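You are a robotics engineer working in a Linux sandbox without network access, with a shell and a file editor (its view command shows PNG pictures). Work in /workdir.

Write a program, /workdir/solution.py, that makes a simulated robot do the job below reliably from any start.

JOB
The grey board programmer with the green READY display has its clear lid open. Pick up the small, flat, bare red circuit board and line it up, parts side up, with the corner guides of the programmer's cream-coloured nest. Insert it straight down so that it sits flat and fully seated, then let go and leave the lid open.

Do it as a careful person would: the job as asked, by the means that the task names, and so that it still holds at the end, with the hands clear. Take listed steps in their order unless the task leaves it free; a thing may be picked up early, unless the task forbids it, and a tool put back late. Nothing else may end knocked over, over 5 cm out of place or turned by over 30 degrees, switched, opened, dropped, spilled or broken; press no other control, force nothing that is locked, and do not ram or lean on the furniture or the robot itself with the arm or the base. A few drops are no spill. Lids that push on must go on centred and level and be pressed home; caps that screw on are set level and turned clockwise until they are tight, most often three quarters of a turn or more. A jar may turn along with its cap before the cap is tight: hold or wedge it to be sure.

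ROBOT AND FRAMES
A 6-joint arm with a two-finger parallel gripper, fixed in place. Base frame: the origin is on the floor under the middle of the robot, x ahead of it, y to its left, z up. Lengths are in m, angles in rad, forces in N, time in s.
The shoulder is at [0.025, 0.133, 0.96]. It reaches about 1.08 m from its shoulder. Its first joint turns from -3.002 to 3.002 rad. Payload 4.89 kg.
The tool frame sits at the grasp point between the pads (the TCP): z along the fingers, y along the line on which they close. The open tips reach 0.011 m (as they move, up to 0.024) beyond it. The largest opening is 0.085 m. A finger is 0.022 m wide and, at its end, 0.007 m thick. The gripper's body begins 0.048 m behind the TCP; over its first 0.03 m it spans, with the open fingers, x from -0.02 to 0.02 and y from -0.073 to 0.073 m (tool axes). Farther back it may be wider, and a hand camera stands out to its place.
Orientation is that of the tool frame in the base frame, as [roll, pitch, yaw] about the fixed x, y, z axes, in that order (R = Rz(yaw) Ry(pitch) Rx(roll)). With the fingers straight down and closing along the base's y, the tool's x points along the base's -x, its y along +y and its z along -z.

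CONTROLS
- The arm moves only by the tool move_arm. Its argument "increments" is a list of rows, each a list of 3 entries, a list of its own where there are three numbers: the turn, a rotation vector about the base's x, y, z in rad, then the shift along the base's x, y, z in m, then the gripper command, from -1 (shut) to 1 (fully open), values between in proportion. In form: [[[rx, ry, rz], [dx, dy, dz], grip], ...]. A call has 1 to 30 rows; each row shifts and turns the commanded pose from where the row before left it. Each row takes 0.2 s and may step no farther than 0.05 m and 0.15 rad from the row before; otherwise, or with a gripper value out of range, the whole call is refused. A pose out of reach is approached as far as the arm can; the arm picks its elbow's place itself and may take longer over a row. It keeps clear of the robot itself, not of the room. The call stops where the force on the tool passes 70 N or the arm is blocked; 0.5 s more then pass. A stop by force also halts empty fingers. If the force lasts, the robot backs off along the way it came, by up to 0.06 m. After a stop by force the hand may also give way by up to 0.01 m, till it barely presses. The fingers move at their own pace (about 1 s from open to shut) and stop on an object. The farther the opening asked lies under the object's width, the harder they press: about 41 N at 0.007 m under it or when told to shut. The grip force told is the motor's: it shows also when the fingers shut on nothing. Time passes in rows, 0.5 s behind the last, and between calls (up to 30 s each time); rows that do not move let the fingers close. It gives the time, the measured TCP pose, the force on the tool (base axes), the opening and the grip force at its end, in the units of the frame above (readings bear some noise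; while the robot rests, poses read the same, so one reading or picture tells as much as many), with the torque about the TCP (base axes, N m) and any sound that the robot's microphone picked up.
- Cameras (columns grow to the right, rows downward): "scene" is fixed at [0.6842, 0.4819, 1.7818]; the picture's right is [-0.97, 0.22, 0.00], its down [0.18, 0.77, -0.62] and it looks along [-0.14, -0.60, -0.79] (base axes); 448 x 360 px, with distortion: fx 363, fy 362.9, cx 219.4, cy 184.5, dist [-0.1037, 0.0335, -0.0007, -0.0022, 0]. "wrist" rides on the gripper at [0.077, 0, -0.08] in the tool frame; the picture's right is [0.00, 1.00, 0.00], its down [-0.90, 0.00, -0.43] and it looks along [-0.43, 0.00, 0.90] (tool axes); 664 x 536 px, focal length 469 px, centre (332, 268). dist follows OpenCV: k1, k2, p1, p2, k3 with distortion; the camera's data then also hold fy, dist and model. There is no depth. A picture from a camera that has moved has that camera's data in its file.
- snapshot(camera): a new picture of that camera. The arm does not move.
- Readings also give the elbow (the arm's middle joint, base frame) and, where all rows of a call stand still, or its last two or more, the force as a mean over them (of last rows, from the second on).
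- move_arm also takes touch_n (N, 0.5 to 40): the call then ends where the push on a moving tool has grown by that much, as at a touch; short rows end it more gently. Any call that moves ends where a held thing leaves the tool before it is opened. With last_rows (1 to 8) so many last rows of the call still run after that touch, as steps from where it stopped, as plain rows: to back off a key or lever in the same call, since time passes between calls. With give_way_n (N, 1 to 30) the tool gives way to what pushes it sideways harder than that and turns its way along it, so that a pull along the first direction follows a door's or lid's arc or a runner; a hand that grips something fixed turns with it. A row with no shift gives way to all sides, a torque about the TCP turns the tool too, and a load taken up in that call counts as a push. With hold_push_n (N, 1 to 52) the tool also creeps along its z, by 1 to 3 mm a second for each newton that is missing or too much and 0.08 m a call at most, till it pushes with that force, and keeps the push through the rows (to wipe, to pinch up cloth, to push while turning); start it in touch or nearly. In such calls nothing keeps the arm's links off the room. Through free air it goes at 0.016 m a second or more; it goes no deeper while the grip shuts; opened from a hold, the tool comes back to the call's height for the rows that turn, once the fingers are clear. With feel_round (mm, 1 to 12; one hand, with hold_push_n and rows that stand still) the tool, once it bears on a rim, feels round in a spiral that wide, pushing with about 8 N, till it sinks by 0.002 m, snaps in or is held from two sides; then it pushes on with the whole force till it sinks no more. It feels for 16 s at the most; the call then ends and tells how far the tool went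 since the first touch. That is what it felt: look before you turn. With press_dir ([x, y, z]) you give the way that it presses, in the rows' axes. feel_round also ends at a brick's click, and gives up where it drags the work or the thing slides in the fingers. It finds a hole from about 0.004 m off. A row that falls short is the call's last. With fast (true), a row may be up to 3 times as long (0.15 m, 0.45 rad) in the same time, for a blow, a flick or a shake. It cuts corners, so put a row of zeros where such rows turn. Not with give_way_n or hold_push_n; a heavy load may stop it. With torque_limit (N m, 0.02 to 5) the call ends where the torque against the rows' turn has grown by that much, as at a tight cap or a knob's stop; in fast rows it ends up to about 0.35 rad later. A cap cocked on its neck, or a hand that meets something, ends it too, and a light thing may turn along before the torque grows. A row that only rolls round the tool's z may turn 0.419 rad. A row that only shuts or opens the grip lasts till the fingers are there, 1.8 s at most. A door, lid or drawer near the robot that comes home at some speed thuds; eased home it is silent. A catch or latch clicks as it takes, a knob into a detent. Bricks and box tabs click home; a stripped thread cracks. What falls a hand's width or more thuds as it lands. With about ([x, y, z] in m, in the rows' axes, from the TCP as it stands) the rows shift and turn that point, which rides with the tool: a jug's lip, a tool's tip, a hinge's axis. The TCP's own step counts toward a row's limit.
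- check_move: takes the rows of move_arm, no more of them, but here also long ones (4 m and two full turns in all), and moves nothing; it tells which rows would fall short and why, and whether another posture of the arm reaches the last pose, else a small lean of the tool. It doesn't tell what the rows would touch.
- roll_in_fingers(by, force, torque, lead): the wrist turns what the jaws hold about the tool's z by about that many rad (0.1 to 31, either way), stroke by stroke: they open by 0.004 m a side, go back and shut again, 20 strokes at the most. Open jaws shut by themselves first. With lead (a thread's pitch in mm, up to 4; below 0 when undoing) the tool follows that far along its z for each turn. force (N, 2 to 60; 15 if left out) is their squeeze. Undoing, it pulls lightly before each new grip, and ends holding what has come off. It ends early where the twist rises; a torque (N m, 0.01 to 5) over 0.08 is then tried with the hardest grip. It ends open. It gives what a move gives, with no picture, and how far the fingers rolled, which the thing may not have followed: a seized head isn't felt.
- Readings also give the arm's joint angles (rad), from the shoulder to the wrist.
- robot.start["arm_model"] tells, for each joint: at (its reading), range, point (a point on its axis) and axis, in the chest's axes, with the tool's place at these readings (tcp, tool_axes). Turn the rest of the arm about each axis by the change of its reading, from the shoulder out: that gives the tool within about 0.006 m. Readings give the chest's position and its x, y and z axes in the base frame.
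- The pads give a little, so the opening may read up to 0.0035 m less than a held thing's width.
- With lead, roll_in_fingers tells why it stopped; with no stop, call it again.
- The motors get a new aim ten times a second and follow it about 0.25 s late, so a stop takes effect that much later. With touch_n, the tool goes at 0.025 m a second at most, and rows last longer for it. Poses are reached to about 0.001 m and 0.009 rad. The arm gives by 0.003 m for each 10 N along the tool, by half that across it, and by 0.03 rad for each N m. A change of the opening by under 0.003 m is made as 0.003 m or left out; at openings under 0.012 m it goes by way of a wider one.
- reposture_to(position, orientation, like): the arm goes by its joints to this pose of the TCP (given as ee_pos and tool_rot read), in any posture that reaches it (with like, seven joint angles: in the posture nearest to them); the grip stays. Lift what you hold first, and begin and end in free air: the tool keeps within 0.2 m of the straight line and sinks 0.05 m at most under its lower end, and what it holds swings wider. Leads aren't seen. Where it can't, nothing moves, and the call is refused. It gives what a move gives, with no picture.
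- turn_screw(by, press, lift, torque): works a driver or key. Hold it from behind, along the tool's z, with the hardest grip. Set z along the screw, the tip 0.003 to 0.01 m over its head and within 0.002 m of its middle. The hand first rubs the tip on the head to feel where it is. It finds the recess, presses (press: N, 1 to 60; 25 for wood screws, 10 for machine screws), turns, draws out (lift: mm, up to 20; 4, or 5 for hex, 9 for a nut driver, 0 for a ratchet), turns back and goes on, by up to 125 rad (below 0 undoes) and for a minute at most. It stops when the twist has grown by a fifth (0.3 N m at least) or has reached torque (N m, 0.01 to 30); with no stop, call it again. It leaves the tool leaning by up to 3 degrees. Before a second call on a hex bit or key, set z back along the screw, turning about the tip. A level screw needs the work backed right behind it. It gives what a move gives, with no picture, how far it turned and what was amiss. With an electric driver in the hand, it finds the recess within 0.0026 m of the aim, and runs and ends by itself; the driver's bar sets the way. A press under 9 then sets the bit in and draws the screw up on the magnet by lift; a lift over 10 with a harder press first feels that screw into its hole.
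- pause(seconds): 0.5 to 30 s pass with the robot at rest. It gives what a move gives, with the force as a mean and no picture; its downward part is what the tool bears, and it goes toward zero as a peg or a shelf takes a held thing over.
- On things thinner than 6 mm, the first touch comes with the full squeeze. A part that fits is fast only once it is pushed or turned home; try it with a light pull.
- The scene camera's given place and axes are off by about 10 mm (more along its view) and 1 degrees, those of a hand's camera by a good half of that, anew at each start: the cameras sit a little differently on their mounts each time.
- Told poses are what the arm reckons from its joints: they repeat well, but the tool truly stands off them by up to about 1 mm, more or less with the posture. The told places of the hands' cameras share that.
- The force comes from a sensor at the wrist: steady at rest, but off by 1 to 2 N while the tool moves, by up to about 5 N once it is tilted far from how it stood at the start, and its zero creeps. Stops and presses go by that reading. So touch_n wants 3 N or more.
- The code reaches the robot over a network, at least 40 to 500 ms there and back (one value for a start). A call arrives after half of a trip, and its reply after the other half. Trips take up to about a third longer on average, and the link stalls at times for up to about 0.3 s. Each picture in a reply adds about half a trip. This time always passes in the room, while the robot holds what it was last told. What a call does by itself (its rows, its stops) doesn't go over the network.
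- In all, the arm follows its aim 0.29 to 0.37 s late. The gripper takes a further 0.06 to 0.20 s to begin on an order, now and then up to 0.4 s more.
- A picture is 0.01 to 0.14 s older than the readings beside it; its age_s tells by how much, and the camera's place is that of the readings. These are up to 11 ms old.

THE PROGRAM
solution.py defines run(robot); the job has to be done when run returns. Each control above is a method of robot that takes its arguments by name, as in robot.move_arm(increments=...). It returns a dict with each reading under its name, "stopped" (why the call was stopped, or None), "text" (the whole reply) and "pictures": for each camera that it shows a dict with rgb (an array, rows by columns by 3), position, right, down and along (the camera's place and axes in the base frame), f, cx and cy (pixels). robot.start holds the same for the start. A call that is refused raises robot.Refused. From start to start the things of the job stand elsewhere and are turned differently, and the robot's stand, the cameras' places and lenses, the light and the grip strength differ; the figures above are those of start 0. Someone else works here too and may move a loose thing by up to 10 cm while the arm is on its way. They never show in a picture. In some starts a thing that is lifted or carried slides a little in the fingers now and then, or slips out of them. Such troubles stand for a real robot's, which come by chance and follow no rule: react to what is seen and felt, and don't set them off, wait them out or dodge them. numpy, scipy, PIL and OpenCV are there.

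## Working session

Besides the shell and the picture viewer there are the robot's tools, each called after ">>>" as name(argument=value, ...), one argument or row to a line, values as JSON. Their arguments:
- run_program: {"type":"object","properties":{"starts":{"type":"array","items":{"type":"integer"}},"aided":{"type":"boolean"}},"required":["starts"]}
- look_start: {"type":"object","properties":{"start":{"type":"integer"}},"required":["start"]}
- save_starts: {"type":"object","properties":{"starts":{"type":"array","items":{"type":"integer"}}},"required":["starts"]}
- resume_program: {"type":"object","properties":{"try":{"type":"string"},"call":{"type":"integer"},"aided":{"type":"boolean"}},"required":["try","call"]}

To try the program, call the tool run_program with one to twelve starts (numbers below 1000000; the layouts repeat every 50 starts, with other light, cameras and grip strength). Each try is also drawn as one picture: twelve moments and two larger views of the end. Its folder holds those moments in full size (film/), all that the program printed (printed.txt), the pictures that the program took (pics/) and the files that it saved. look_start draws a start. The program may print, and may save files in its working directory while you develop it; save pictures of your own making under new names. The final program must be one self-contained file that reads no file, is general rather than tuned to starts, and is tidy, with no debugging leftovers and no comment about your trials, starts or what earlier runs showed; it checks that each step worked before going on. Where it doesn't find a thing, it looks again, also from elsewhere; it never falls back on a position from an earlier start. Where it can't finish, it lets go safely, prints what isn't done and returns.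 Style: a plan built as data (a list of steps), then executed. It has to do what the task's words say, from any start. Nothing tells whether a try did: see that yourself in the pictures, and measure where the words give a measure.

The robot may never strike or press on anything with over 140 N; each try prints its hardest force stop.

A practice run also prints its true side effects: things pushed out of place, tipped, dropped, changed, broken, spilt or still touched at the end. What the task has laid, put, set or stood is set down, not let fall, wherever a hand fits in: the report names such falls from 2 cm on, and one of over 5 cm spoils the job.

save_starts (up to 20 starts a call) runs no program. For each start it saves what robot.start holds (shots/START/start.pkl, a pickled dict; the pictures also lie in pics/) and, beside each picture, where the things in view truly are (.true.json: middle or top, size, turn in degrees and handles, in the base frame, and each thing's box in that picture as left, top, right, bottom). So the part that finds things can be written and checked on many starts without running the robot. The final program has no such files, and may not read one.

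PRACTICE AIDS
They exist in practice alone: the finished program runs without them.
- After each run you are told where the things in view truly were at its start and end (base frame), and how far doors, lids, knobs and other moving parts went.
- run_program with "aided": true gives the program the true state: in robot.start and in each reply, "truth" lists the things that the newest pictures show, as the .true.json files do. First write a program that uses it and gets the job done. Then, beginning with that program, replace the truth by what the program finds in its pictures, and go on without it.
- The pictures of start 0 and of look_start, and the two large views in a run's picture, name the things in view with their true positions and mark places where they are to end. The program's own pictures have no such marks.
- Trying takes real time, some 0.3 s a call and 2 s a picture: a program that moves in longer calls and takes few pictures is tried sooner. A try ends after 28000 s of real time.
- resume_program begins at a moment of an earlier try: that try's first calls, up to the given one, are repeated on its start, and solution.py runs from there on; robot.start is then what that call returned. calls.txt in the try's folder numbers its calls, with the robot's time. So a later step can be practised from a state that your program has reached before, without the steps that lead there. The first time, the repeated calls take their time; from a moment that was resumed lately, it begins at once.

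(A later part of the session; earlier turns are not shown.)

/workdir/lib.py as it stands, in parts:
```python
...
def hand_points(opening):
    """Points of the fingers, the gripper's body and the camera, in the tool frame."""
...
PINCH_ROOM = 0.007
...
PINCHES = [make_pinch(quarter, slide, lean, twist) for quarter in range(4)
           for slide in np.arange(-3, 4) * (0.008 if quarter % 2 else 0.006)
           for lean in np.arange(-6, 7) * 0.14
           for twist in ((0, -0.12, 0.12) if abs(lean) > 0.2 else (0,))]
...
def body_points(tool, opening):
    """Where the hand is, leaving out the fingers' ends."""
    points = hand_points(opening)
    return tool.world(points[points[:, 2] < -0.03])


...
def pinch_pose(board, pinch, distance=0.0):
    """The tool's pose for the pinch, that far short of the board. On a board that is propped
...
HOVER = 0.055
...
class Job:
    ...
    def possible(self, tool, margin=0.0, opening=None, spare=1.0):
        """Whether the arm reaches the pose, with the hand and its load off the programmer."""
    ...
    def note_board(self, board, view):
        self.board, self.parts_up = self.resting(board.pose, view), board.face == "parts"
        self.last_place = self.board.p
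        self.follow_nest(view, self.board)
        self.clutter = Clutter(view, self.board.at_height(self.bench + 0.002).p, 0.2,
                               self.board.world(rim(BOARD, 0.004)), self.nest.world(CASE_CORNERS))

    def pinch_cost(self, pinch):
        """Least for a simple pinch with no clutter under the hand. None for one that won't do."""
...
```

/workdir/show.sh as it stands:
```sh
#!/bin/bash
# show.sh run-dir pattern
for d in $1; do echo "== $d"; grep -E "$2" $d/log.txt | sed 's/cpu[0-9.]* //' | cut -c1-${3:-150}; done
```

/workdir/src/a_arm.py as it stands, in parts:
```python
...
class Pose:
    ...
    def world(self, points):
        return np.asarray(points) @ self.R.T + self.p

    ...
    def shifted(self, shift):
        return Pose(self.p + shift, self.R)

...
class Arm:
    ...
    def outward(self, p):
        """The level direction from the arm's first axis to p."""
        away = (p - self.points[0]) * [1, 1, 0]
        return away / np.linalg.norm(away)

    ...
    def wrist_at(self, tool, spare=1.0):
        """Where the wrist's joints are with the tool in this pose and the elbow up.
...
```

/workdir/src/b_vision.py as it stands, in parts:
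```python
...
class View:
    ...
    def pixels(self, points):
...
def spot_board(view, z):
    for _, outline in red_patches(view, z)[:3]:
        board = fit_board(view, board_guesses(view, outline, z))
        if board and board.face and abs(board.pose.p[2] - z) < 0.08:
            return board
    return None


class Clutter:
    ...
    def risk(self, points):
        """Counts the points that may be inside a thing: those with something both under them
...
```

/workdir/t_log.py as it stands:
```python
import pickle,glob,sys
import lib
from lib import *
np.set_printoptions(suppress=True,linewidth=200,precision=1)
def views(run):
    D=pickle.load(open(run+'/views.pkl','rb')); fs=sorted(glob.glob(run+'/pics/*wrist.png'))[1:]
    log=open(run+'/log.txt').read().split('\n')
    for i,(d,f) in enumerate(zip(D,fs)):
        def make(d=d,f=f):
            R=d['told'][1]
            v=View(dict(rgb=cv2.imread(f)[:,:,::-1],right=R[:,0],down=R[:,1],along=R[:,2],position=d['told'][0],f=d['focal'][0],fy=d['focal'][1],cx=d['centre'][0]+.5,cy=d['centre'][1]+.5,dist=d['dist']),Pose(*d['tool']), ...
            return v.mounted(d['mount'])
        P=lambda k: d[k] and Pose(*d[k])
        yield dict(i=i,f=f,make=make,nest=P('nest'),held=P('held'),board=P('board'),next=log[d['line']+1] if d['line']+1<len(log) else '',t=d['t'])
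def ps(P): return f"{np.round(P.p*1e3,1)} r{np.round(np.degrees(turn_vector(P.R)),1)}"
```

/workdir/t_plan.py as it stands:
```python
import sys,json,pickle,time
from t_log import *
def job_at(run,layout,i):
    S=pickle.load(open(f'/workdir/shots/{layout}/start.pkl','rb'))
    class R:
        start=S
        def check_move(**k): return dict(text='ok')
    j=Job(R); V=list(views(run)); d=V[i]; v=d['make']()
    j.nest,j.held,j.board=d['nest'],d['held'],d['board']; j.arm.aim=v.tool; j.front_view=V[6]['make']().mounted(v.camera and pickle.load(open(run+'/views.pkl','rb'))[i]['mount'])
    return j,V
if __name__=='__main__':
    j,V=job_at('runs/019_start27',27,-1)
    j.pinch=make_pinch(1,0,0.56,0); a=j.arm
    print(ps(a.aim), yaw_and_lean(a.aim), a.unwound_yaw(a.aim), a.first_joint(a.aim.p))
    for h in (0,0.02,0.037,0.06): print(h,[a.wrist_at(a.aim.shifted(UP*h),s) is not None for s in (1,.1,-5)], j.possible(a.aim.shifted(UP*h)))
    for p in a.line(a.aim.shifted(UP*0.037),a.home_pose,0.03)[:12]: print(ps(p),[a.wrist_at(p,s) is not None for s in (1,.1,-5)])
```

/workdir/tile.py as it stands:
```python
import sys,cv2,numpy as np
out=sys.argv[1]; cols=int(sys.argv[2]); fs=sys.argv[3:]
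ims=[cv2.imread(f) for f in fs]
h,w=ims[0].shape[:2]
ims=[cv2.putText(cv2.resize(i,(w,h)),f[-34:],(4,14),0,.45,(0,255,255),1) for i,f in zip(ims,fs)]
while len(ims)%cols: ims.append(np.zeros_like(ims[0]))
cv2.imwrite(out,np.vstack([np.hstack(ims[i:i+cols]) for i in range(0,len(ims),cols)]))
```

```bash
cd /workdir && ./show.sh "runs/036_start80" "choose_|FAILED|find_board|SHORT|check_hold|lay_down|feel" 140 | head -44; cat t_pick.py
```

```text
== runs/036_start80
38s find_board up [-408.4  294.7  -40. ] r[ -0.1   0.1 -52. ] nest [ 798.2 -300.1] 
38s choose_pinch q/slide/lean (3, 8, -0.84, 0) way 3
   feel [ -0.    0.1 -45. ] touched False went [  0.1  -0.2 -44.7] z 0.9356
   feel [ -0.    0.  -14.4] touched True went [ 0.4  0.4 -9.6] z 0.9260
72s check_hold [ -0.4   6.  -10.2] r[ 36.7 -38.   83.9] w 0.0508 g 30.7
72s check_grip_fits FAILED this grip doesn't fit the nest, so the board is laid down for a new one | tool [1078.9   98.8  937.6] w 0.0508
72s choose_spot [-200. -175.  -42.] r[0. 0. 0.] tool tilt 48 way 3
   feel [ -0.  -0. -26.] touched True went [  0.1   0.  -19.5] z 0.9233
91s lay_down 
98s find_board up [-200.7 -175.7  -41.9] r[ 0.  -0.1 -0. ] nest [ 798.2 -300.1] 
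98s choose_pinch q/slide/lean (0, 0, 0.0, 0) way 3
   feel [  0.   -0.1 -45. ] touched False went [  0.5   0.  -44.4] z 0.9276
109s follow_board FAILED the board isn't where it was | tool [623.3 -98.6 927.6] w 0.0768
109s pinch_board FAILED the board isn't where it was | tool [623.3 -98.6 927.6] w 0.0768
120s find_board up [-290.  -145.4  -42. ] r[0.1 0.  3.3] nest [ 798.2 -300.1] 
120s choose_pinch q/slide/lean (0, 0, 0.0, 0) way 3
   feel [  0.1   0.  -45. ] touched False went [ -0.1   0.4 -44.5] z 0.9279
   feel [  0.    0.  -15.4] touched True went [  0.1   0.4 -13.2] z 0.9137
140s check_hold [-0.4 -0.4  1.2] r[ 0.  -0.1 -0.1] w 0.0696 g 25.2
152s find_board up [-98.4  -1.3 -41.8] r[-0.2 -0.1  0. ] nest [ 798.2 -300.1] 
152s choose_pinch q/slide/lean (1, 0, 0.0, 0) way 3
   feel [ -0.2  -0.1 -45. ] touched False went [  0.   -0.1 -44.3] z 0.9325
   feel [ -0.1  -0.  -14.4] touched True went [  0.   -0.1 -12.9] z 0.9190
173s check_hold FAILED the board isn't seen in the fingers | tool [ 796.7 -201.3  931.1] w 0.0508
173s pinch_board FAILED the board isn't seen in the fingers | tool [ 796.7 -201.3  931.1] w 0.0508
173s choose_spot [-100. -150.  -42.] r[0. 0. 0.] tool tilt 0 way 3
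   feel [ -0.  -0. -26.] touched True went [  0.1  -0.3 -18.7] z 0.9209
188s lay_down 
194s find_board up [-101.  -148.1  -41.9] r[ 0.  -0.1  0.2] nest [ 798.2 -300.1] 
194s choose_pinch q/slide/lean (0, 0, 0.0, 0) way 3
   feel [  0.   -0.1 -45. ] touched False went [  0.5   0.  -44.4] z 0.9278
   feel [  0.   -0.  -15.4] touched True went [ -0.2  -0.1 -14.1] z 0.9137
215s check_hold [-0.4 -0.5  1.2] r[ 0.  -0.  -0.1] w 0.0696 g 24.5
220s check_hold [-0.4 -0.5  1.1] r[-0.  -0.1 -0.1] w 0.0696 g 24.8
224s check_hold [-0.4 -0.5  1. ] r[-0.  -0.1 -0.1] w 0.0696 g 24.4
226s check_hold [-0.4 -0.5  1.1] r[-0.  -0.1 -0.1] w 0.0696 g 24.9
   feel [ -0.  -0. -18.] touched True went [ -0.3   0.1 -11.6] z 0.9591
231s check_hold [-0.4 -0.5  1.1] r[-0.  -0.1 -0.1] w 0.0696 g 25.0
import sys,glob,subprocess
run=sys.argv[1]; out=sys.argv[2]; cols=sys.argv[3]
fs=sorted(glob.glob(run+'/pics/*wrist.png'))[1:]
subprocess.run(['python','tile.py',out,cols]+[fs[int(i)] for i in sys.argv[4:]])
```

```bash
cd /workdir && cat > t_opts.py <<'EOF'
from t_plan import *
run,lay,i=sys.argv[1],int(sys.argv[2]),int(sys.argv[3])
j,V=job_at(run,lay,i); v=V[i]['make'](); j.held=None; j.note_board(spot_board(v,j.bench),v)
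args=[(q,round(sl*1e3),round(float(l),2),t) for q in range(4) for sl in np.arange(-3,4)*(0.008 if q%2 else 0.006) for l in np.arange(-6,7)*0.14 for t in ((0,-0.12,0.12) if abs(l)>0.2 else (0,))]
out=[]; outward=j.arm.outward(j.board.p)
for a,p in zip(args,PINCHES):
    c=j.pinch_cost(p)
    if c is None: continue
    tool=pinch_pose(j.board,p); op=p.span+PINCH_ROOM; hov=pinch_pose(j.board,p,HOVER)
    if not(j.possible(tool,0,op) and j.possible(hov,0,op)): continue
    res=j.arm.wrist_at(hov.shifted(outward*0.012)) is not None
    out.append((round(float(c+0.4*(not res)),2),a,res,round(float(j.clutter.risk(body_points(tool,op))),1),p))
out.sort(key=lambda o:o[0])
for o in out[:14]: print(o[:4])
print('least risk',[o[:4] for o in sorted(out,key=lambda o:o[3])[:4]])
im=v.rgb[...,::-1].astype(np.uint8).copy(); p=out[0][4]
P=pinch_pose(j.board,p).world(hand_points(p.span+PINCH_ROOM))
for q,pt in zip(v.pixels(P),P):
    if pt[2]-j.bench<0.055: cv2.circle(im,(int(q[0]),int(q[1])),2,(0,0,255) if j.clutter.risk(pt[None])>0.1 else (0,255,255),-1)
m=cv2.resize(cv2.cvtColor((j.clutter.map*255).astype(np.uint8),cv2.COLOR_GRAY2BGR),(536,536))
cv2.imwrite('/tmp/t.png',np.hstack([im,m]))
EOF
grep -B1 -m1 find_board runs/036_start80/log.txt | head -1; python t_opts.py runs/036_start80 30 8
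```

```text
   pic 8
(3.85, (3, 8, -0.84, 0), True, 0.5)
(4.17, (3, 0, -0.84, 0), False, 1.5)
(4.26, (3, 8, -0.7, -0.12), False, 0.4)
(4.26, (3, 24, -0.7, 0), False, 0.0)
(4.29, (3, 16, -0.84, 0), True, 1.6)
(4.34, (3, -8, -0.84, 0), False, 1.5)
(4.34, (3, 24, -0.7, -0.12), True, 0.4)
(4.49, (3, 16, -0.7, -0.12), False, 0.4)
(4.53, (3, 0, -0.84, -0.12), True, 3.5)
(4.53, (3, 8, -0.84, -0.12), True, 2.0)
(4.69, (1, -8, 0.7, -0.12), False, 2.9)
(4.82, (3, 16, -0.84, -0.12), True, 2.2)
(4.94, (3, 8, -0.84, 0.12), False, 1.8)
(5.12, (3, -8, -0.84, -0.12), False, 3.5)
least risk [(4.26, (3, 24, -0.7, 0), False, 0.0), (4.26, (3, 8, -0.7, -0.12), False, 0.4), (4.34, (3, 24, -0.7, -0.12), True, 0.4), (4.49, (3, 16, -0.7, -0.12), False, 0.4)]
```

View /tmp/t.png

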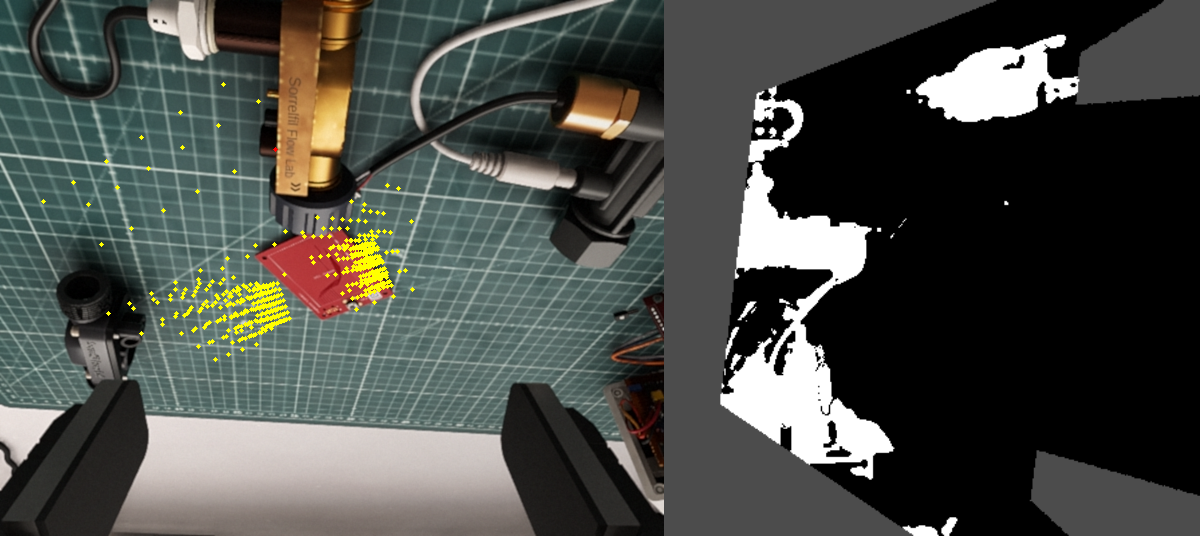

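```bash
cd /workdir && ls && cat build.sh && wc -l src/*.py && cat src/c_job.py
```

```text
build.sh
bundle0.py
ed.py
final_v1.py
final_v2.py
lib.py
mont.py
pics
rect0.py
runs
shots
show.sh
solution.py
src
src_v2
start0
t_beside.py
t_cal.py
t_choose.py
t_clutter.py
t_draw.py
t_flat.py
t_follow.py
t_frame.py
t_hold.py
t_hull.py
t_log.py
t_model.py
t_model2.py
t_opts.py
t_pick.py
t_plan.py
t_replay.py
t_scene.py
t_seat.py
t_touch.py
tile.py
zoom.py
#!/bin/bash
cd /workdir; cat src/a_arm.py src/b_vision.py src/c_job.py > lib.py
if [ "$1" = final ]; then cp lib.py solution.py; else cat lib.py src/d_debug.py $1 > solution.py; fi
python -c "import solution"
  254 src/a_arm.py
  367 src/b_vision.py
  588 src/c_job.py
   70 src/d_debug.py
   14 src/e_drop.py
    2 src/e_few.py
   14 src/e_flip.py
    6 src/e_probe.py
 1315 total


# ---------------------------------------------------------------- room for the hand

def block(x, y, z, spacing):
    """Points that fill a box."""
    axes = [np.linspace(a, b, int(np.ceil(abs(b - a) / spacing)) + 1) for a, b in (x, y, z)]
    return np.stack(np.meshgrid(*axes), -1).reshape(-1, 3)


@lru_cache(maxsize=None)
def hand_points(opening):
    """Points of the fingers, the gripper's body and the camera, in the tool frame."""
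    inner, tip = opening / 2, tip_reach(opening)
    finger = np.vstack([block((-0.011, 0.011), (inner, inner + 0.007), (tip, tip - 0.02), 0.004),
                        block((-0.013, 0.013), (inner, inner + 0.014), (tip - 0.022, tip - 0.04), 0.008),
                        block((-0.018, 0.018), (inner, inner + 0.028), (tip - 0.04, -0.048), 0.01)])
    return np.vstack([finger, finger * [1, -1, 1],
                      block((-0.02, 0.02), (-0.073, 0.073), (-0.048, -0.078), 0.015),
                      block((-0.062, 0.045), (-0.045, 0.045), (-0.08, -0.2), 0.02),
                      block((0.06, 0.098), (-0.025, 0.025), (-0.075, -0.12), 0.013)])


def box(u, v, z, frame=Pose(np.zeros(3))):
    low, high = np.sort([u, v, z]).T
    return (frame @ Pose((low + high) / 2)).inverse(), (high - low) / 2


BOARD_POINTS = block((-0.035, 0.035), (-0.0255, 0.0255), (0, 0), 0.005)
CASE_CORNERS = block((-0.063, 0.063), (-0.093, 0.069), (-NEST_HEIGHT, 0.0), 1.0)
CASE_TOP = block((-0.063, 0.063), (-0.093, 0.069), (-0.003, -0.003), 1.0)
LID = Pose([0, 0.058, 0.009], turn([-0.26, 0, 0]))
PROGRAMMER = {
    "case": [box((-0.061, 0.061), (-0.091, 0.067), (-0.05, -0.0045))],
    "plate": [box((-0.053, 0.053), (-0.046, 0.046), (-0.01, -0.002))],
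    "guides": [box(u * np.array(us), v * np.array(vs), (0, 0.0075)) for u, v in product((-1, 1), repeat=2)
               for us, vs in (((0.036, 0.042), (0.014, 0.033)), ((0.023, 0.042), (0.027, 0.033)))],
    "pegs": [box((u * 0.026, u * 0.036), (-0.045, -0.035), (0, 0.0125)) for u in (-1, 1)],
    "button": [box((0.03, 0.056), (-0.083, -0.057), (-0.01, 0.01))],
    "hinge": [box((-0.055, 0.055), (0.05, 0.07), (-0.01, 0.02))],
    "lid": [box((-0.057, 0.057), (-0.005, 0.02), (0, 0.122), LID),
            box((-0.04, 0.04), (-0.02, 0), (0.04, 0.075), LID)],
}


def meets_programmer(nest, points, margin=0.0):
    points = nest.local(points)
    points = points[np.all(np.abs(points) < 0.15, 1)]
    return any(np.all(np.abs(frame.world(points)) < half + margin, 1).any()
               for boxes in PROGRAMMER.values() for frame, half in boxes)


# ---------------------------------------------------------------- ways to pinch the board

Pinch = namedtuple("Pinch", "tool span cost")
PINCH_ROOM = 0.007
SQUEEZE = 0.008


def make_pinch(quarter, slide, lean, twist):
    """A pinch on two opposite edges, the fingertips level with the board's underside.
    The tool's pose is in the board's frame. All zeros give the pinch that fits the nest."""
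    span = 2 * (BOARD.half_v if quarter % 2 else BOARD.half_u)
    heading = turn(UP * np.pi / 2 * (quarter + 1))
    R = turn(UP * twist) @ heading @ turn([0, -lean, 0]) @ FINGERS_DOWN
    lowest = [0.011 * np.sign(lean), 0, tip_reach(span)]
    cost = (any((quarter, slide, lean, twist)) + 0.2 * (quarter % 2) + 25 * abs(slide)
            + 2 * abs(lean) + 4 * abs(twist))
    return Pinch(Pose(heading @ [slide, 0, 0] - R @ lowest, R), span, cost)


NEST_PINCH = make_pinch(0, 0, 0, 0)
PINCHES = [make_pinch(quarter, slide, lean, twist) for quarter in range(4)
           for slide in np.arange(-3, 4) * (0.008 if quarter % 2 else 0.006)
           for lean in np.arange(-6, 7) * 0.14
           for twist in ((0, -0.12, 0.12) if abs(lean) > 0.2 else (0,))]

# Pinches that lean so far that the hand can then stand the board on edge, past upright.
TURNING_PINCHES = [make_pinch(quarter + half_turn, slide, lean, 0)._replace(cost=cost)
                   for half_turn in (0, 2)
                   for quarter, slide, lean, cost in ((1, -0.022, 0.56, -3.0), (1, -0.014, 0.7, -2.8),
                                                      (1, 0.022, -0.84, -2.6), (0, -0.016, 0.7, -2.6))]
PAST_UPRIGHT = 0.2


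def body_points(tool, opening):
    """Where the hand is, leaving out the fingers' ends."""
    points = hand_points(opening)
    return tool.world(points[points[:, 2] < -0.03])


def slope_across(board, pinch):
    """How steeply the board rises from one finger to the other."""
    return np.arcsin((board.R @ pinch.tool.R[:, 1])[2])


def pinch_pose(board, pinch, distance=0.0):
    """The tool's pose for the pinch, that far short of the board. On a board that is propped
    up a little the fingers stay nearly level, so that one of them gets down to the low edge."""
    slope = slope_across(board, pinch)
    excess = slope - np.clip(slope, -0.045, 0.045) if abs(slope) < 0.25 else 0.0
    levelled = Pose(-UP * abs(excess) * pinch.span / 2, turn(np.cross(UP, pinch.tool.R[:, 1]) * excess))
    return board @ levelled @ pinch.tool.shifted(UP * distance)


# ---------------------------------------------------------------- the job

HOVER = 0.055
CARRY_HEIGHT = 0.049
OVER_GUIDES = 0.013
DETOURS = [(-0.17, -0.06), (-0.12, -0.18), (0.17, -0.18)]

# Looks at the nest: the point aimed at (u, v), turn, distance, lean and the TCP's least height.
SURVEY = [(0.07, 0, 0, 0.25, 0, 0.19),
          (0, 0, 0.9, 0.25, 0, 0.19),
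          (0, 0, -0.9, 0.25, 0, 0.19),
          (0, 0, 0, 0.22, 0.4, 0.13),
          (0, 0, 0, 0.17, 0, 0.1),
          (-0.07, -0.08, 0, 0.32, 0, 0.19)]


class Job:
    def __init__(self, robot):
        self.robot, self.arm = robot, Arm(robot)
        self.eye = self.arm.pose.inverse() @ View(robot.start["pictures"]["wrist"]).told
        self.mount = np.zeros(6)
        self.scene = View(robot.start["pictures"]["scene"])
        self.nest = self.front_view = None
        self.board = self.last_place = self.clutter = None
        self.parts_up = True
        self.pinch = self.held = None
        self.failed_pinches = {}
        self.used_spots = {}

    @property
    def bench(self):
        return BENCH_GUESS if self.nest is None else self.nest.p[2] - NEST_HEIGHT

    # ------------------------------------------------------------ moving and looking

    def possible(self, tool, margin=0.0, opening=None, spare=1.0):
        """Whether the arm reaches the pose, with the hand and its load off the programmer."""
        points = hand_points(opening or self.arm.opening)
        if self.held is not None:
            points = np.vstack([hand_points(self.pinch.span), self.held.world(BOARD_POINTS)])
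        if self.nest and meets_programmer(self.nest, tool.world(points), margin):
            return False
        wrist = self.arm.wrist_at(tool, spare)
        return wrist is not None and wrist[:, 2].min() > self.bench + 0.1 + 0.01 * spare

    def find_way(self, goal, heights=None, onward=()):
        """The corners of an open way up, across and down to the goal, or None.
        The arm also has to be able to go on from there through the onward poses."""
        heights = heights or [self.bench + height for height in (0.19, 0.14, 0.1, 0.06)]
        start, detours = self.arm.aim, [None] + (DETOURS if self.nest else [])
        for (spare, inward), detour, z in product(((1.0, 0.0), (0.1, 0.0), (0.1, 0.04)), detours, heights):
            way = [pose.at_height(max(z, pose.p[2]))
                   for pose in (start.shifted(-inward * self.arm.outward(start.p)), goal)]
            if detour:
                way.insert(1, Pose(self.nest.world([*detour, 0]), goal.R).at_height(z))
            across = way + [pose for a, b in zip(way, way[1:]) for pose in self.arm.line(a, b, 0.012)]
            across = [pose for pose in across if not pose.near(start, 0.001, 0.005)]
            slopes = self.arm.line(way[-1], goal, 0.015)
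            if inward:
                slopes += self.arm.line(start, way[0], 0.015)
            if (all(self.possible(pose, 0.003, spare=spare) for pose in across)
                    and all(self.possible(pose, spare=spare) for pose in slopes)
                    and self.arm.allows([*way, goal, *onward])):
                return way + [goal]
        return None

    def travel(self, way, step=0.04):
        if way is None:
            raise StepFailed("there is no free way for the hand")
        for pose in way:
            if not pose.near(self.arm.aim, 0.001, 0.005):
                self.arm.move(pose, step)

    def look(self):
        picture = self.robot.snapshot(camera="wrist")["pictures"]["wrist"]
        tool = View(picture).told @ self.eye.inverse()
        return View(picture, tool, self.arm.reading["width"]).mounted(self.mount)

    def look_at(self, target, yaw, distance, lean=0.0, lowest=0.11):
        """A picture of the target with the TCP at least so high over the bench, or None."""
        for lean in np.arange(lean, 0.95, 0.1):
            tool = tool_pose(np.zeros(3), yaw, np.cross(self.arm.outward(target), UP) * lean)
            camera = tool @ self.eye
            gaze = camera.R[:, 2]
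            back = max(distance, (self.bench + lowest + camera.p[2] - target[2]) / max(-gaze[2], 0.3))
            tool = tool.shifted(target - back * gaze - camera.p)
            way = gaze[2] < -0.3 and self.possible(tool, 0.003) and self.find_way(tool)
            if way:
                self.travel(way)
                return self.look()
        return None

    def sweep(self):
        """Pictures of the whole bench within reach, from high up."""
        for reach, bearing in product((0.75, 1.0), (0, -0.45, -0.9, -1.35, 0.45, 0.9)):
            target = np.array([reach * np.cos(bearing), reach * np.sin(bearing), self.bench])
            view = self.look_at(target, bearing, 0.5, lowest=0.35)
            if view is not None:
                yield view

    def new_scene(self):
        """A scene picture with the arm out of its way."""
        self.withdraw()
        self.scene = View(self.robot.snapshot(camera="scene")["pictures"]["scene"])
        return self.scene

    def withdraw(self):
        self.travel(self.find_way(self.arm.home_pose))

    # ------------------------------------------------------------ the nest

    def nest_hints(self):
        """Rough poses of the nest, or None for a picture that doesn't show it."""
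        z = BENCH_GUESS + NEST_HEIGHT
        yield self.nest or spot_nest(self.scene, z)
        yield spot_nest(self.new_scene(), z)
        yield from (spot_nest(view, z) for view in self.sweep())

    def find_nest(self):
        for rough in filter(None, self.nest_hints()):
            view = self.look_at(rough.p, rough.yaw + np.pi / 2, 0.3, lowest=0.22)
            self.nest = view and fit_nest(view, rough, 0.07)
            if self.nest:
                return
        raise StepFailed("the programmer wasn't found")

    def measure_nest(self):
        """Look at the nest from several sides, which also shows how the camera is mounted."""
        views, nests = [], []
        for u, v, yaw, distance, lean, lowest in SURVEY:
            target = self.nest.world([u, v, 0])
            view = self.look_at(target, self.nest.yaw + np.pi / 2 + yaw, distance, lean, lowest)
            nest = view and fit_nest(view, self.nest, 0.03)
            self.front_view = view or self.front_view
            if nest:
                views.append(view)
                nests.append(nest)
        if len(views) < 4:
            raise StepFailed("the nest was seen from too few sides")
        nest, mount, misfit = calibrate(views, nests)
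        if misfit > 1.0:
            raise StepFailed("the pictures of the nest don't agree")
        self.nest, self.mount = nest, mount
        self.front_view.mounted(mount)

    def follow_nest(self, view, board):
        """Keep up with the programmer if the picture shows that it has shifted."""
        nest = fit_nest(view, self.nest, 0.03, board.world(rim(BOARD, 0.002)))
        if nest:
            ray = nest.p - view.camera.p
            place = view.camera.p + ray * (self.nest.p[2] - view.camera.p[2]) / ray[2]
            nest = Pose.level(place, nest.yaw)
            if not nest.near(self.nest, 0.0025, 0.025):
                self.nest = nest

    # ------------------------------------------------------------ picking the board up

    def board_hints(self):
        """Places to look for the board at, the likeliest first."""
        if self.last_place is not None:
            yield self.last_place
        else:
            yield from (place for place, _ in red_patches(self.scene, self.bench)[:1])
        yield from (place for place, _ in red_patches(self.new_scene(), self.bench)[:3])
        yield self.nest.p
        boards = (spot_board(view, self.bench) for view in self.sweep())
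        yield from (board.pose.p for board in boards if board)

    def resting(self, board, view):
        """The board's pose, moved along the line of sight if it seems to lie under the bench top."""
        sunk = max(0.0, self.bench - board.world(BOARD_POINTS)[:, 2].min())
        sight = view.camera.p - board.p
        return board.shifted(sight * sunk / sight[2])

    def find_board(self):
        """The hand only goes low where the board is known to be or to have been."""
        for target in self.board_hints():
            low = target is self.last_place
            for turned in (0, 0, 0, 0.8, -0.8):
                yaw = self.arm.bearing(target) + turned
                view = self.look_at(target, yaw, 0.27, lowest=0.14 if low else 0.27)
                if view is None:
                    continue
                board, patches = spot_board(view, target[2]), red_patches(view, target[2])
                if low and board and board.whole and np.linalg.norm(board.pose.p - target) < 0.07:
                    return self.note_board(board, view)
                if not patches:
                    break
                low, target = (True, board.pose.p) if board else (False, patches[0][0])
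        raise StepFailed("the board wasn't found")

    def note_board(self, board, view):
        self.board, self.parts_up = self.resting(board.pose, view), board.face == "parts"
        self.last_place = self.board.p
        self.follow_nest(view, self.board)
< truncated 51 characters >height(self.bench + 0.002).p, 0.2,
                               self.board.world(rim(BOARD, 0.004)), self.nest.world(CASE_CORNERS))

    def pinch_cost(self, pinch):
        """Least for a simple pinch with no clutter under the hand. None for one that won't do."""
        tool, opening = pinch_pose(self.board, pinch), pinch.span + PINCH_ROOM
        hand, body = tool.world(hand_points(opening)), body_points(tool, opening)
        height = hand[:, 2] - self.bench
        blame = sum(blame for other, blame in self.failed_pinches.items() if other.near(tool, 0.007, 0.3))
        if height.min() < -0.002 or body[:, 2].min() < self.bench + 0.013 or blame > 4:
            return None
        return (pinch.cost + blame + 0.7 * tool.tilt + 3 * abs(slope_across(self.board, pinch))
                + 4 * self.clutter.share(hand[height < 0.008]) + 2 * self.clutter.share(hand[height < 0.045])
                + 0.15 * self.clutter.risk(body))

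    def choose_pinch(self):
        """The best pinch that the arm reaches, better with some reach in reserve, and the way there."""
        rated = []
        for pinch in PINCHES + ([] if self.parts_up else TURNING_PINCHES):
            cost = self.pinch_cost(pinch)
            if cost is not None:
                rated += [(cost, 0.012, pinch), (cost + 0.4, 0.0, pinch)]
        outward = self.arm.outward(self.board.p)
        for _, reserve, pinch in sorted(rated, key=lambda entry: entry[0]):
            opening = pinch.span + PINCH_ROOM
            approach = [pinch_pose(self.board, pinch, distance)
                        for distance in (HOVER, 0.03, 0.015, 0.005, 0.0)]
            if (self.arm.wrist_at(approach[0].shifted(outward * reserve)) is not None
                    and all(self.possible(pose, 0.0005, opening) for pose in approach)):
                self.arm.opening = opening
                way = self.find_way(approach[0], onward=approach[-1:])
                if way:
                    return pinch, way
        raise StepFailed("the fingers can't get at the board")

    def follow_board(self, distance):
        """See that the board is still there, and bring the open fingers to that distance over it."""
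        view = self.look()
        below_case = self.board.world(BOARD_POINTS)[:, 2].max() < self.nest.p[2] - 0.015
        board = fit_board(view, [self.board], *([self.nest.world(CASE_TOP)] if below_case else []))
        if board is None or not board.pose.near(self.board, 0.008, 0.2):
            raise StepFailed("the board isn't where it was")
        pose = board.pose if board.pose.tilt > 0.015 else Pose.level(board.pose.p, board.pose.yaw)
        self.board = self.resting(pose, view)
        self.arm.correct(view.tool, pinch_pose(self.board, self.pinch, distance))

    def pinch_board(self):
        """Feel down beside two opposite edges, close on them and lift the board a little."""
        arm = self.arm
        self.pinch, way = self.choose_pinch()
        planned = pinch_pose(self.board, self.pinch)
        down = planned.p - pinch_pose(self.board, self.pinch, 1.0).p
        self.failed_pinches[planned] = 1.5
        self.travel(way)
        self.follow_board(HOVER)
        if arm.feel(down * (HOVER - 0.01), 0.004, force=5):
            raise StepFailed("something is in the hand's way")
        self.follow_board(0.01)
        swing = tip_reach(self.pinch.span) - tip_reach(arm.opening)
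        if not arm.feel(down * (0.013 + swing), 0.001):
            arm.move(arm.aim.shifted(-down * (0.001 + swing)))
        if (arm.pose.p - pinch_pose(self.board, self.pinch).p) @ down < swing - 0.0025:
            raise StepFailed("a finger came down on something")
        arm.set_opening(self.pinch.span - SQUEEZE)
        if not -0.002 < arm.reading["width"] - self.pinch.span < 0.003:
            raise StepFailed("the fingers didn't close on the board")
        self.held = arm.pose.inverse() @ self.board
        self.failed_pinches[planned] = 0.4
        arm.move(arm.aim.shifted(-down * 0.012), step=0.004)
        self.check_hold()
        self.failed_pinches.clear()

    def check_hold(self):
        """Measure how the board sits in the fingers. Returns the picture."""
        view = self.look()
        expected = view.tool @ self.held
        board = fit_board(view, [expected], held=True) or spot_board(view, expected.p[2])
        if board is None or not board.pose.near(expected, 0.03, 1.5):
            raise StepFailed("the board isn't seen in the fingers")
        self.held = view.tool.inverse() @ board.pose
        return view

    def check_grip_fits(self):
        """The fingers have to pass between the guides, and may hardly stand out under the board."""
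        if not self.parts_up:
            raise StepFailed("the board is parts down, so it is laid down to be turned over")
        off = self.held @ NEST_PINCH.tool
        tips = self.held.local([0, 0, tip_reach(NEST_PINCH.span)])
        if not off.near(Pose(np.zeros(3)), 0.01, 0.06) or abs(tips[1]) > 0.002 or tips[2] < -0.0035:
            raise StepFailed("this grip doesn't fit the nest, so the board is laid down for a new one")

    # ------------------------------------------------------------ laying it down for a new grip

    def choose_stance(self):
        """How to put the board down at the origin, and the pinches that should be possible next.
        With its parts down it is stood on edge if the grip allows, so that it tips over."""
        if self.parts_up:
            return Pose(np.zeros(3)), [NEST_PINCH]
        hinge = np.round(self.held.R[1])
        for way in (hinge, -hinge):
            stance = Pose(np.zeros(3), turn(way * (np.pi / 2 + PAST_UPRIGHT)))
            stance = stance.shifted(-UP * stance.world(BOARD_POINTS)[:, 2].min())
            if body_points(stance @ self.held.inverse(), self.pinch.span)[:, 2].min() > 0.012:
                return stance, []
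        return Pose(np.zeros(3)), TURNING_PINCHES

    def choose_spot(self):
        """A bare place from where the board can be picked up in a better grip.
        Returns it with the way that brings the board just over it."""
        now = self.arm.aim @ self.held
        stance, next_pinches = self.choose_stance()
        hand = (stance @ self.held.inverse()).world(hand_points(self.pinch.span))
        hand = hand[hand[:, 2] < 0.045]
        disc = block((-0.06, 0.06), (-0.06, 0.06), (0, 0), 0.003)
        disc = disc[np.linalg.norm(disc, axis=1) < 0.06]
        clutter = Clutter(self.front_view, self.nest.world([-0.08, -0.1, -NEST_HEIGHT]), 0.28)
        rated = []
        for u, v in product(np.arange(-0.2, 0.05, 0.025), np.arange(-0.2, 0.01, 0.025)):
            place = self.nest.world([u, v, -NEST_HEIGHT])
            if meets_programmer(self.nest, place + disc):
                continue
            cost = (20 * Clutter(self.front_view, place, 0.06).share(place + disc)
                    + np.linalg.norm(place - now.p) + np.hypot(u + 0.11, v)
                    + sum(blame for other, blame in self.used_spots.items()
                          if np.linalg.norm(place - other.p) < 0.05))
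            for yaw in np.arange(-5, 7) * np.pi / 6:
                spot = Pose.level(place, self.nest.yaw + yaw)
                rated.append((cost + 0.05 * abs(yaw) + 2 * clutter.share(spot.world(hand)), spot))
        for _, spot in sorted(rated, key=lambda entry: entry[0]):
            tool = spot @ stance @ self.held.inverse()
            if (all(self.possible(tool.shifted(UP * rise), 0.005) for rise in (0, CARRY_HEIGHT))
                    and (not next_pinches
                         or any(self.possible(spot @ pinch.tool, 0.005) for pinch in next_pinches))):
                way = self.carrying_way((spot @ stance).shifted(UP * 0.02), [tool.shifted(-UP * 0.004)])
                if way:
                    return spot, way
        raise StepFailed("there is no place to lay the board down")

    def carrying_way(self, board, onward=()):
        """The way that brings the held board to the pose, no higher than it has to be."""
        tool = board @ self.held.inverse()
        lowest = board.world(BOARD_POINTS)[:, 2].min()
        heights = [tool.p[2] + max(0.0, self.bench + height - lowest)
                   for height in (CARRY_HEIGHT, 0.06, 0.085, 0.2)]
        return self.find_way(tool, heights, onward)

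    def lay_down(self):
        spot, way = self.choose_spot()
        self.used_spots[spot] = 0.03
        self.travel(way, step=0.02)
        touched = self.arm.feel(-UP * 0.026, 0.001)
        lowest = min(self.arm.pose.world(points)[:, 2].min()
                     for points in (hand_points(self.pinch.span), self.held.world(BOARD_POINTS)))
        if not touched or lowest > self.bench + 0.006:
            self.used_spots[spot] = 1.0
            raise StepFailed("the place for the board isn't bare")
        self.let_go()

    def set_down_here(self):
        self.arm.feel(-UP * 0.12, 0.004)
        self.let_go()

    # ------------------------------------------------------------ inserting it

    def held_outline(self, view):
        return (view.tool @ self.held).world(rim(BOARD, 0.002))

    def carry_beside_nest(self):
        """Stop short of the programmer to see that neither it nor the grip has changed."""
        now = self.nest.local((self.arm.aim @ self.held).p)
        if np.abs(now[:2]).max() > 0.07:
            beside = self.nest @ Pose([np.copysign(0.11, now[0]), 0, CARRY_HEIGHT - NEST_HEIGHT])
            self.travel(self.carrying_way(beside), step=0.02)
            view = self.check_hold()
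            if not plate_in_place(view, self.nest, self.held_outline(view)):
                raise NestLost("the nest isn't where it was")
            self.check_grip_fits()

    def carry_to_nest(self):
        self.travel(self.carrying_way(self.nest.shifted(UP * OVER_GUIDES)), step=0.012)

    def measure_gap(self):
        """The held board's pose in the nest's frame, with both taken from one picture."""
        view = self.check_hold()
        nest, _, counts = fit_slab(view, self.nest, PLATE, [0.003] * 5 + [0.02], (24, 12, 6, 3, 2),
                                   view.open_sight(self.held_outline(view)))
        if counts[1:].min() < 4:
            raise NestLost("the nest isn't where it was")
        return nest.inverse() @ view.tool @ self.held

    def line_up(self, height=OVER_GUIDES):
        for _ in range(5):
            gap = self.measure_gap()
            self.check_grip_fits()
            if np.abs(gap.p[:2]).max() < 0.0005 and abs(gap.yaw) < 0.01 and gap.tilt < 0.025:
                return
            self.arm.correct(self.nest @ gap, self.nest.shifted(UP * height))
        if np.abs(gap.p[:2]).max() > 0.0015:
            raise StepFailed("the board doesn't line up with the guides")

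    def insert(self):
        """Straight down to a light touch; a touch above the nest's floor means lining up again."""
        for _ in range(4):
            touched = self.arm.feel(-UP * (OVER_GUIDES + 0.005), 0.001)
            self.arm.move(self.arm.aim.shifted(-UP * 0.0015))
            gap = self.measure_gap()
            tips = (gap @ self.held.inverse()).world([0, 0, tip_reach(self.pinch.span)])
            if touched and min(gap.p[2], tips[2]) < 0.002:
                return
            self.arm.move(self.arm.aim.shifted(UP * 0.004))
            self.line_up(gap.p[2] + 0.003)
        raise StepFailed("the board doesn't go down into the nest")

    def let_go(self):
        """Open the fingers a little and draw them back from the board."""
        arm, way = self.arm, UP
        if self.held is not None:
            self.last_place = (arm.pose @ self.held).p
        elif self.board is not None:
            way = self.board.R[:, 2]
        self.held = None
        if self.pinch is not None and arm.opening < self.pinch.span:
            arm.set_opening(self.pinch.span + PINCH_ROOM)
        for rise in np.arange(min(HOVER, self.bench + 0.12 - arm.aim.p[2]), 0, -0.01):
            if arm.wrist_at(arm.aim.shifted(way * rise), spare=0.5) is not None:
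                return arm.move(arm.aim.shifted(way * rise), step=0.01)

    def check_seated(self):
        """The board has to lie parts up, square between the guides and flat on the nest's floor."""
        for turned in (0, 0.4):
            view = self.look_at(self.nest.p, self.nest.yaw + np.pi / 2 + turned, 0.17, lowest=0.1)
            nest = view and fit_nest(view, self.nest, 0.02)
            board = nest and fit_board(view, [nest])
            if board and board.face == "parts":
                gap = nest.inverse() @ board.pose
                lined_up = np.abs(gap.p[:2]).max() < 0.0012 and abs(gap.yaw) < 0.03
                if lined_up and gap.p[2] < 0.001 and gap.tilt < 0.02:
                    return
        raise StepFailed("the board isn't seen sitting flat in the nest")

    def recover(self):
        """Empty the hand, laying the board down if it still holds it, and lift it clear."""
        for put_down in [self.lay_down] * 4 + [self.set_down_here]:
            holding = self.held is not None and self.arm.reading["width"] > self.pinch.span - SQUEEZE / 2
            try:
                return put_down() if holding else self.let_go()
            except StepFailed as trouble:
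                print(f"empty the hand: {trouble}")


Step = namedtuple("Step", "name action retry_from")
MOST_SETBACKS = 40


def run(robot):
    job = Job(robot)
    plan = [
        Step("find the nest", job.find_nest, "find the nest"),
        Step("measure the nest", job.measure_nest, "find the nest"),
        Step("find the board", job.find_board, "find the board"),
        Step("pinch the board", job.pinch_board, "find the board"),
        Step("check the grip", job.check_grip_fits, "find the board"),
        Step("carry the board to the programmer", job.carry_beside_nest, "find the board"),
        Step("carry it over the nest", job.carry_to_nest, "find the board"),
        Step("line it up with the guides", job.line_up, "find the board"),
        Step("insert it", job.insert, "find the board"),
        Step("let go", job.let_go, "find the board"),
        Step("check that it is seated", job.check_seated, "find the board"),
        Step("withdraw the hand", job.withdraw, "withdraw the hand"),
    ]
    names = [step.name for step in plan]
    index = setbacks = 0
    while index < len(plan):
        step = plan[index]
        try:
            step.action()
            index += 1
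        except StepFailed as trouble:
            print(f"{step.name}: {trouble}")
            job.recover()
            setbacks += 1
            if setbacks > MOST_SETBACKS:
                print("Not done:", ", ".join(names[index:]))
                with suppress(StepFailed):
                    job.withdraw()
                return
            index = 0 if isinstance(trouble, NestLost) else names.index(step.retry_from)
    print("The board is seated in the nest and the hand is clear.")
```

```bash
cd /workdir && cat src/a_arm.py
```

```text
"""Put the bare red circuit board into the nest of the board programmer.

Frames: the nest's and the board's own frames have u along the long side and v along the
short side. The board sits right when both coincide: its pads then lie over the printed
mark, at -u and +v, and +v points at the lid.
"""
from collections import namedtuple
from contextlib import suppress
from functools import lru_cache
from itertools import product

import cv2
import numpy as np
from scipy.ndimage import gaussian_filter1d, map_coordinates
from scipy.optimize import least_squares
from scipy.spatial.transform import Rotation

UP = np.array([0.0, 0.0, 1.0])
FINGERS_DOWN = np.diag([-1.0, 1.0, -1.0])
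FULL_OPENING = 0.085


class StepFailed(Exception):
    """A step's check did not pass."""


class NestLost(StepFailed):
    """The nest has to be found anew."""


# ---------------------------------------------------------------- geometry

def turn(vector):
    return cv2.Rodrigues(np.asarray(vector, float))[0]


def turn_vector(matrix):
    return Rotation.from_matrix(matrix).as_rotvec()


def wrap(angle):
    return (angle + np.pi) % (2 * np.pi) - np.pi


class Pose:
    """A frame: its origin p and its axes, the columns of R."""

    def __init__(self, p, R=np.eye(3)):
        self.p, self.R = np.array(p, float), np.array(R, float)

    @classmethod
    def level(cls, p, yaw):
        return cls(p, turn(UP * yaw))

    def __matmul__(self, other):
        return Pose(self.world(other.p), self.R @ other.R)

    def inverse(self):
        return Pose(-self.p @ self.R, self.R.T)

    def world(self, points):
        return np.asarray(points) @ self.R.T + self.p

    def local(self, points):
        return (np.asarray(points) - self.p) @ self.R

    def shifted(self, shift):
        return Pose(self.p + shift, self.R)

    def at_height(self, z):
        return self.shifted(UP * (z - self.p[2]))

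    def near(self, other, distance, angle):
        return (np.linalg.norm(self.p - other.p) < distance
                and np.linalg.norm(turn_vector(self.R @ other.R.T)) < angle)

    def nudged(self, step):
        """Shifted by step[:3] and turned by step[3:6], both in its own axes."""
        return self @ Pose(step[:3], turn(step[3:6]))

    @property
    def yaw(self):
        return np.arctan2(self.R[1, 0], self.R[0, 0])

    @property
    def tilt(self):
        return np.arccos(min(1.0, abs(self.R[2, 2])))


def tool_pose(p, yaw, lean=(0.0, 0.0, 0.0)):
    """Fingers down, the camera looking towards yaw, then leant by a rotation vector."""
    return Pose(p, turn(lean) @ turn(UP * yaw) @ FINGERS_DOWN)


def yaw_and_lean(tool):
    axis = np.cross(-UP, tool.R[:, 2])
    size = np.linalg.norm(axis)
    lean = axis / max(size, 1e-9) * np.arctan2(size, -tool.R[2, 2])
    return Pose(tool.p, turn(-lean) @ tool.R @ FINGERS_DOWN).yaw, lean


def tip_reach(opening):
    """How far the fingertips stand beyond the TCP; they swing on a linkage."""
    return np.interp(opening, [0.0, 0.03, 0.05, 0.064, 0.07, 0.077, 0.085],
                     [0.024, 0.0235, 0.0206, 0.0177, 0.0162, 0.0138, 0.011])


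# ---------------------------------------------------------------- the arm

class Arm:
    """Moves the tool, and keeps track of the commanded and the measured pose."""

    JOINTS = [0, 1, 3, 4, 5, 6]
    MARGIN = np.array([0.05, 0.05, 0.2, 0.05, 0.05, 0.04])
    MOST_WRIST_BEND = 2.55  # beyond it the hand comes near the forearm

    def __init__(self, robot):
        self.robot, self.reading = robot, robot.start
        self.opening = FULL_OPENING
        self.aim = self.pose
        model = robot.start["arm_model"]
        chest = Pose(robot.start["chest position"], np.transpose(robot.start["chest axes"]))
        self.home = np.array(model["at"])[self.JOINTS]
        self.limits = np.array(model["range"])[self.JOINTS]
        self.points = chest.world(np.array(model["point"])[self.JOINTS])
        self.axes = np.array(model["axis"])[self.JOINTS] @ chest.R.T
        self.home_pose = self.pose

    @property
    def pose(self):
        axes = Rotation.from_euler("xyz", self.reading["tool_rot"]).as_matrix()
        return Pose(self.reading["ee_pos"], axes)

    def outward(self, p):
        """The level direction from the arm's first axis to p."""
        away = (p - self.points[0]) * [1, 1, 0]
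        return away / np.linalg.norm(away)

    def bearing(self, p):
        return np.arctan2(*self.outward(p)[1::-1])

    def first_joint(self, p):
        side = (self.home_pose.p - self.points[0]) @ self.axes[1]
        distance = np.linalg.norm((p - self.points[0])[:2])
        return self.bearing(p) - np.arcsin(min(1.0, side / distance))

    def unwound_yaw(self, tool):
        """The tool's yaw, counted the way round that the last joint can turn."""
        middle = self.first_joint(tool.p)
        return middle + wrap(yaw_and_lean(tool)[0] - middle)

    def forward(self, joints):
        moved, points, axes = Pose(np.zeros(3)), [], []
        for angle, point, axis in zip(joints - self.home, self.points, self.axes):
            points.append(moved.world(point))
            axes.append(moved.R @ axis)
            R = turn(axis * angle)
            moved = moved @ Pose(point - R @ point, R)
        return moved @ self.home_pose, np.array(points), np.array(axes)

    def wrist_at(self, tool, spare=1.0):
        """Where the wrist's joints are with the tool in this pose and the elbow up.
        None if the pose is out of reach, or a joint has less than spare times its margin left."""
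        first = self.first_joint(tool.p)
        joints = np.array([first, 0.6, 1.0, 1.6, np.pi / 2, first - self.unwound_yaw(tool)])
        for _ in range(25):
            at, points, axes = self.forward(joints)
            error = np.r_[tool.p - at.p, turn_vector(tool.R @ at.R.T)]
            if np.linalg.norm(error) < 2e-4:
                play = np.minimum(joints - self.limits[:, 0], self.limits[:, 1] - joints)
                free = np.all(play > spare * self.MARGIN) and joints[4] < self.MOST_WRIST_BEND
                return points[3:5] if free else None
            J = np.vstack([np.cross(axes, at.p - points).T, axes.T])
            step = np.linalg.solve(J.T @ J + 1e-5 * np.eye(6), J.T @ error)
            joints = joints + step * min(1.0, 0.3 / np.abs(step).max())
        return None

    def rows(self, poses):
        grip = float(2 * self.opening / FULL_OPENING - 1)
        return [[turn_vector(b.R @ a.R.T).tolist(), (b.p - a.p).tolist(), grip]
                for a, b in zip([self.aim] + poses, poses)]

    def call(self, control, poses, **options):
        try:
            return control(increments=self.rows(poses), **options)
        except self.robot.Refused as refusal:
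            raise StepFailed(str(refusal)) from None

    def allows(self, corners):
        """Whether the robot's own check passes the way through these poses."""
        poses = [pose for a, b in zip([self.aim] + corners, corners)
                 for pose in self.line(a, b, 0.3, 0.45)]
        return "fall short" not in self.call(self.robot.check_move, poses[:30])["text"]

    def send(self, poses, **options):
        """One call through the poses. Returns why it was stopped, if it was."""
        self.reading = self.call(self.robot.move_arm, poses, **options)
        stopped = self.reading["stopped"] or ""
        if "row's line" in stopped:
            way = poses[-1].p - self.aim.p
            self.aim = self.aim.shifted(way * ((self.pose.p - self.aim.p) @ way) / (way @ way))
        elif stopped or "out of reach" in self.reading["text"]:
            self.aim = self.pose
            if not stopped and not self.pose.near(poses[-1], 0.003, 0.015):
                raise StepFailed("the arm can't reach its aim")
        else:
            self.aim = poses[-1]
        return stopped

    def line(self, start, goal, step, turn_step=0.13):
        """The poses along the straight way to the goal."""
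        yaws = self.unwound_yaw(start), self.unwound_yaw(goal)
        leans = yaw_and_lean(start)[1], yaw_and_lean(goal)[1]
        angle = abs(yaws[1] - yaws[0]) + np.linalg.norm(leans[1] - leans[0])
        count = int(max(1, np.ceil(np.linalg.norm(goal.p - start.p) / step),
                        np.ceil(angle / turn_step)))
        return [tool_pose(start.p + s * (goal.p - start.p), yaws[0] + s * (yaws[1] - yaws[0]),
                          leans[0] + s * (leans[1] - leans[0]))
                for s in np.arange(1, count + 1) / count]

    def move(self, goal, step=0.04):
        for _ in range(2):
            poses = self.line(self.aim, goal, step)
            for first in range(0, len(poses), 30):
                stopped = self.send(poses[first:first + 30])
                if stopped:
                    raise StepFailed(stopped.split(";")[0])
            if self.pose.near(goal, 0.004, 0.03):
                return
            self.reading = self.robot.pause(seconds=0.5)
            self.aim = self.pose
        raise StepFailed("the arm fell short of its aim")

    def correct(self, now, wanted):
        """Move the tool so that a thing that rides with it gets from one pose to another.
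        Turns that would be lost in the joints' play are left out."""
        spin = turn_vector(wanted.R @ now.R.T)
        spin[:2] *= np.linalg.norm(spin[:2]) > 0.02
        spin[2] *= abs(spin[2]) > 0.006
        self.move(Pose(wanted.p, turn(spin) @ now.R) @ now.inverse() @ self.aim, step=0.005)

    def feel(self, shift, step, force=3.5):
        """Shift the tool until it touches something. Tells whether it did."""
        shift = np.asarray(shift, float)
        count = int(np.clip(np.ceil(np.linalg.norm(shift) / step), 1, 30))
        poses = [self.aim.shifted(shift * (k + 1) / count) for k in range(count)]
        stopped = self.send(poses, touch_n=force)
        if "left the tool" in stopped:
            raise StepFailed("the board left the fingers")
        return bool(stopped)

    def set_opening(self, opening):
        self.opening = opening
        self.send([self.aim])
```

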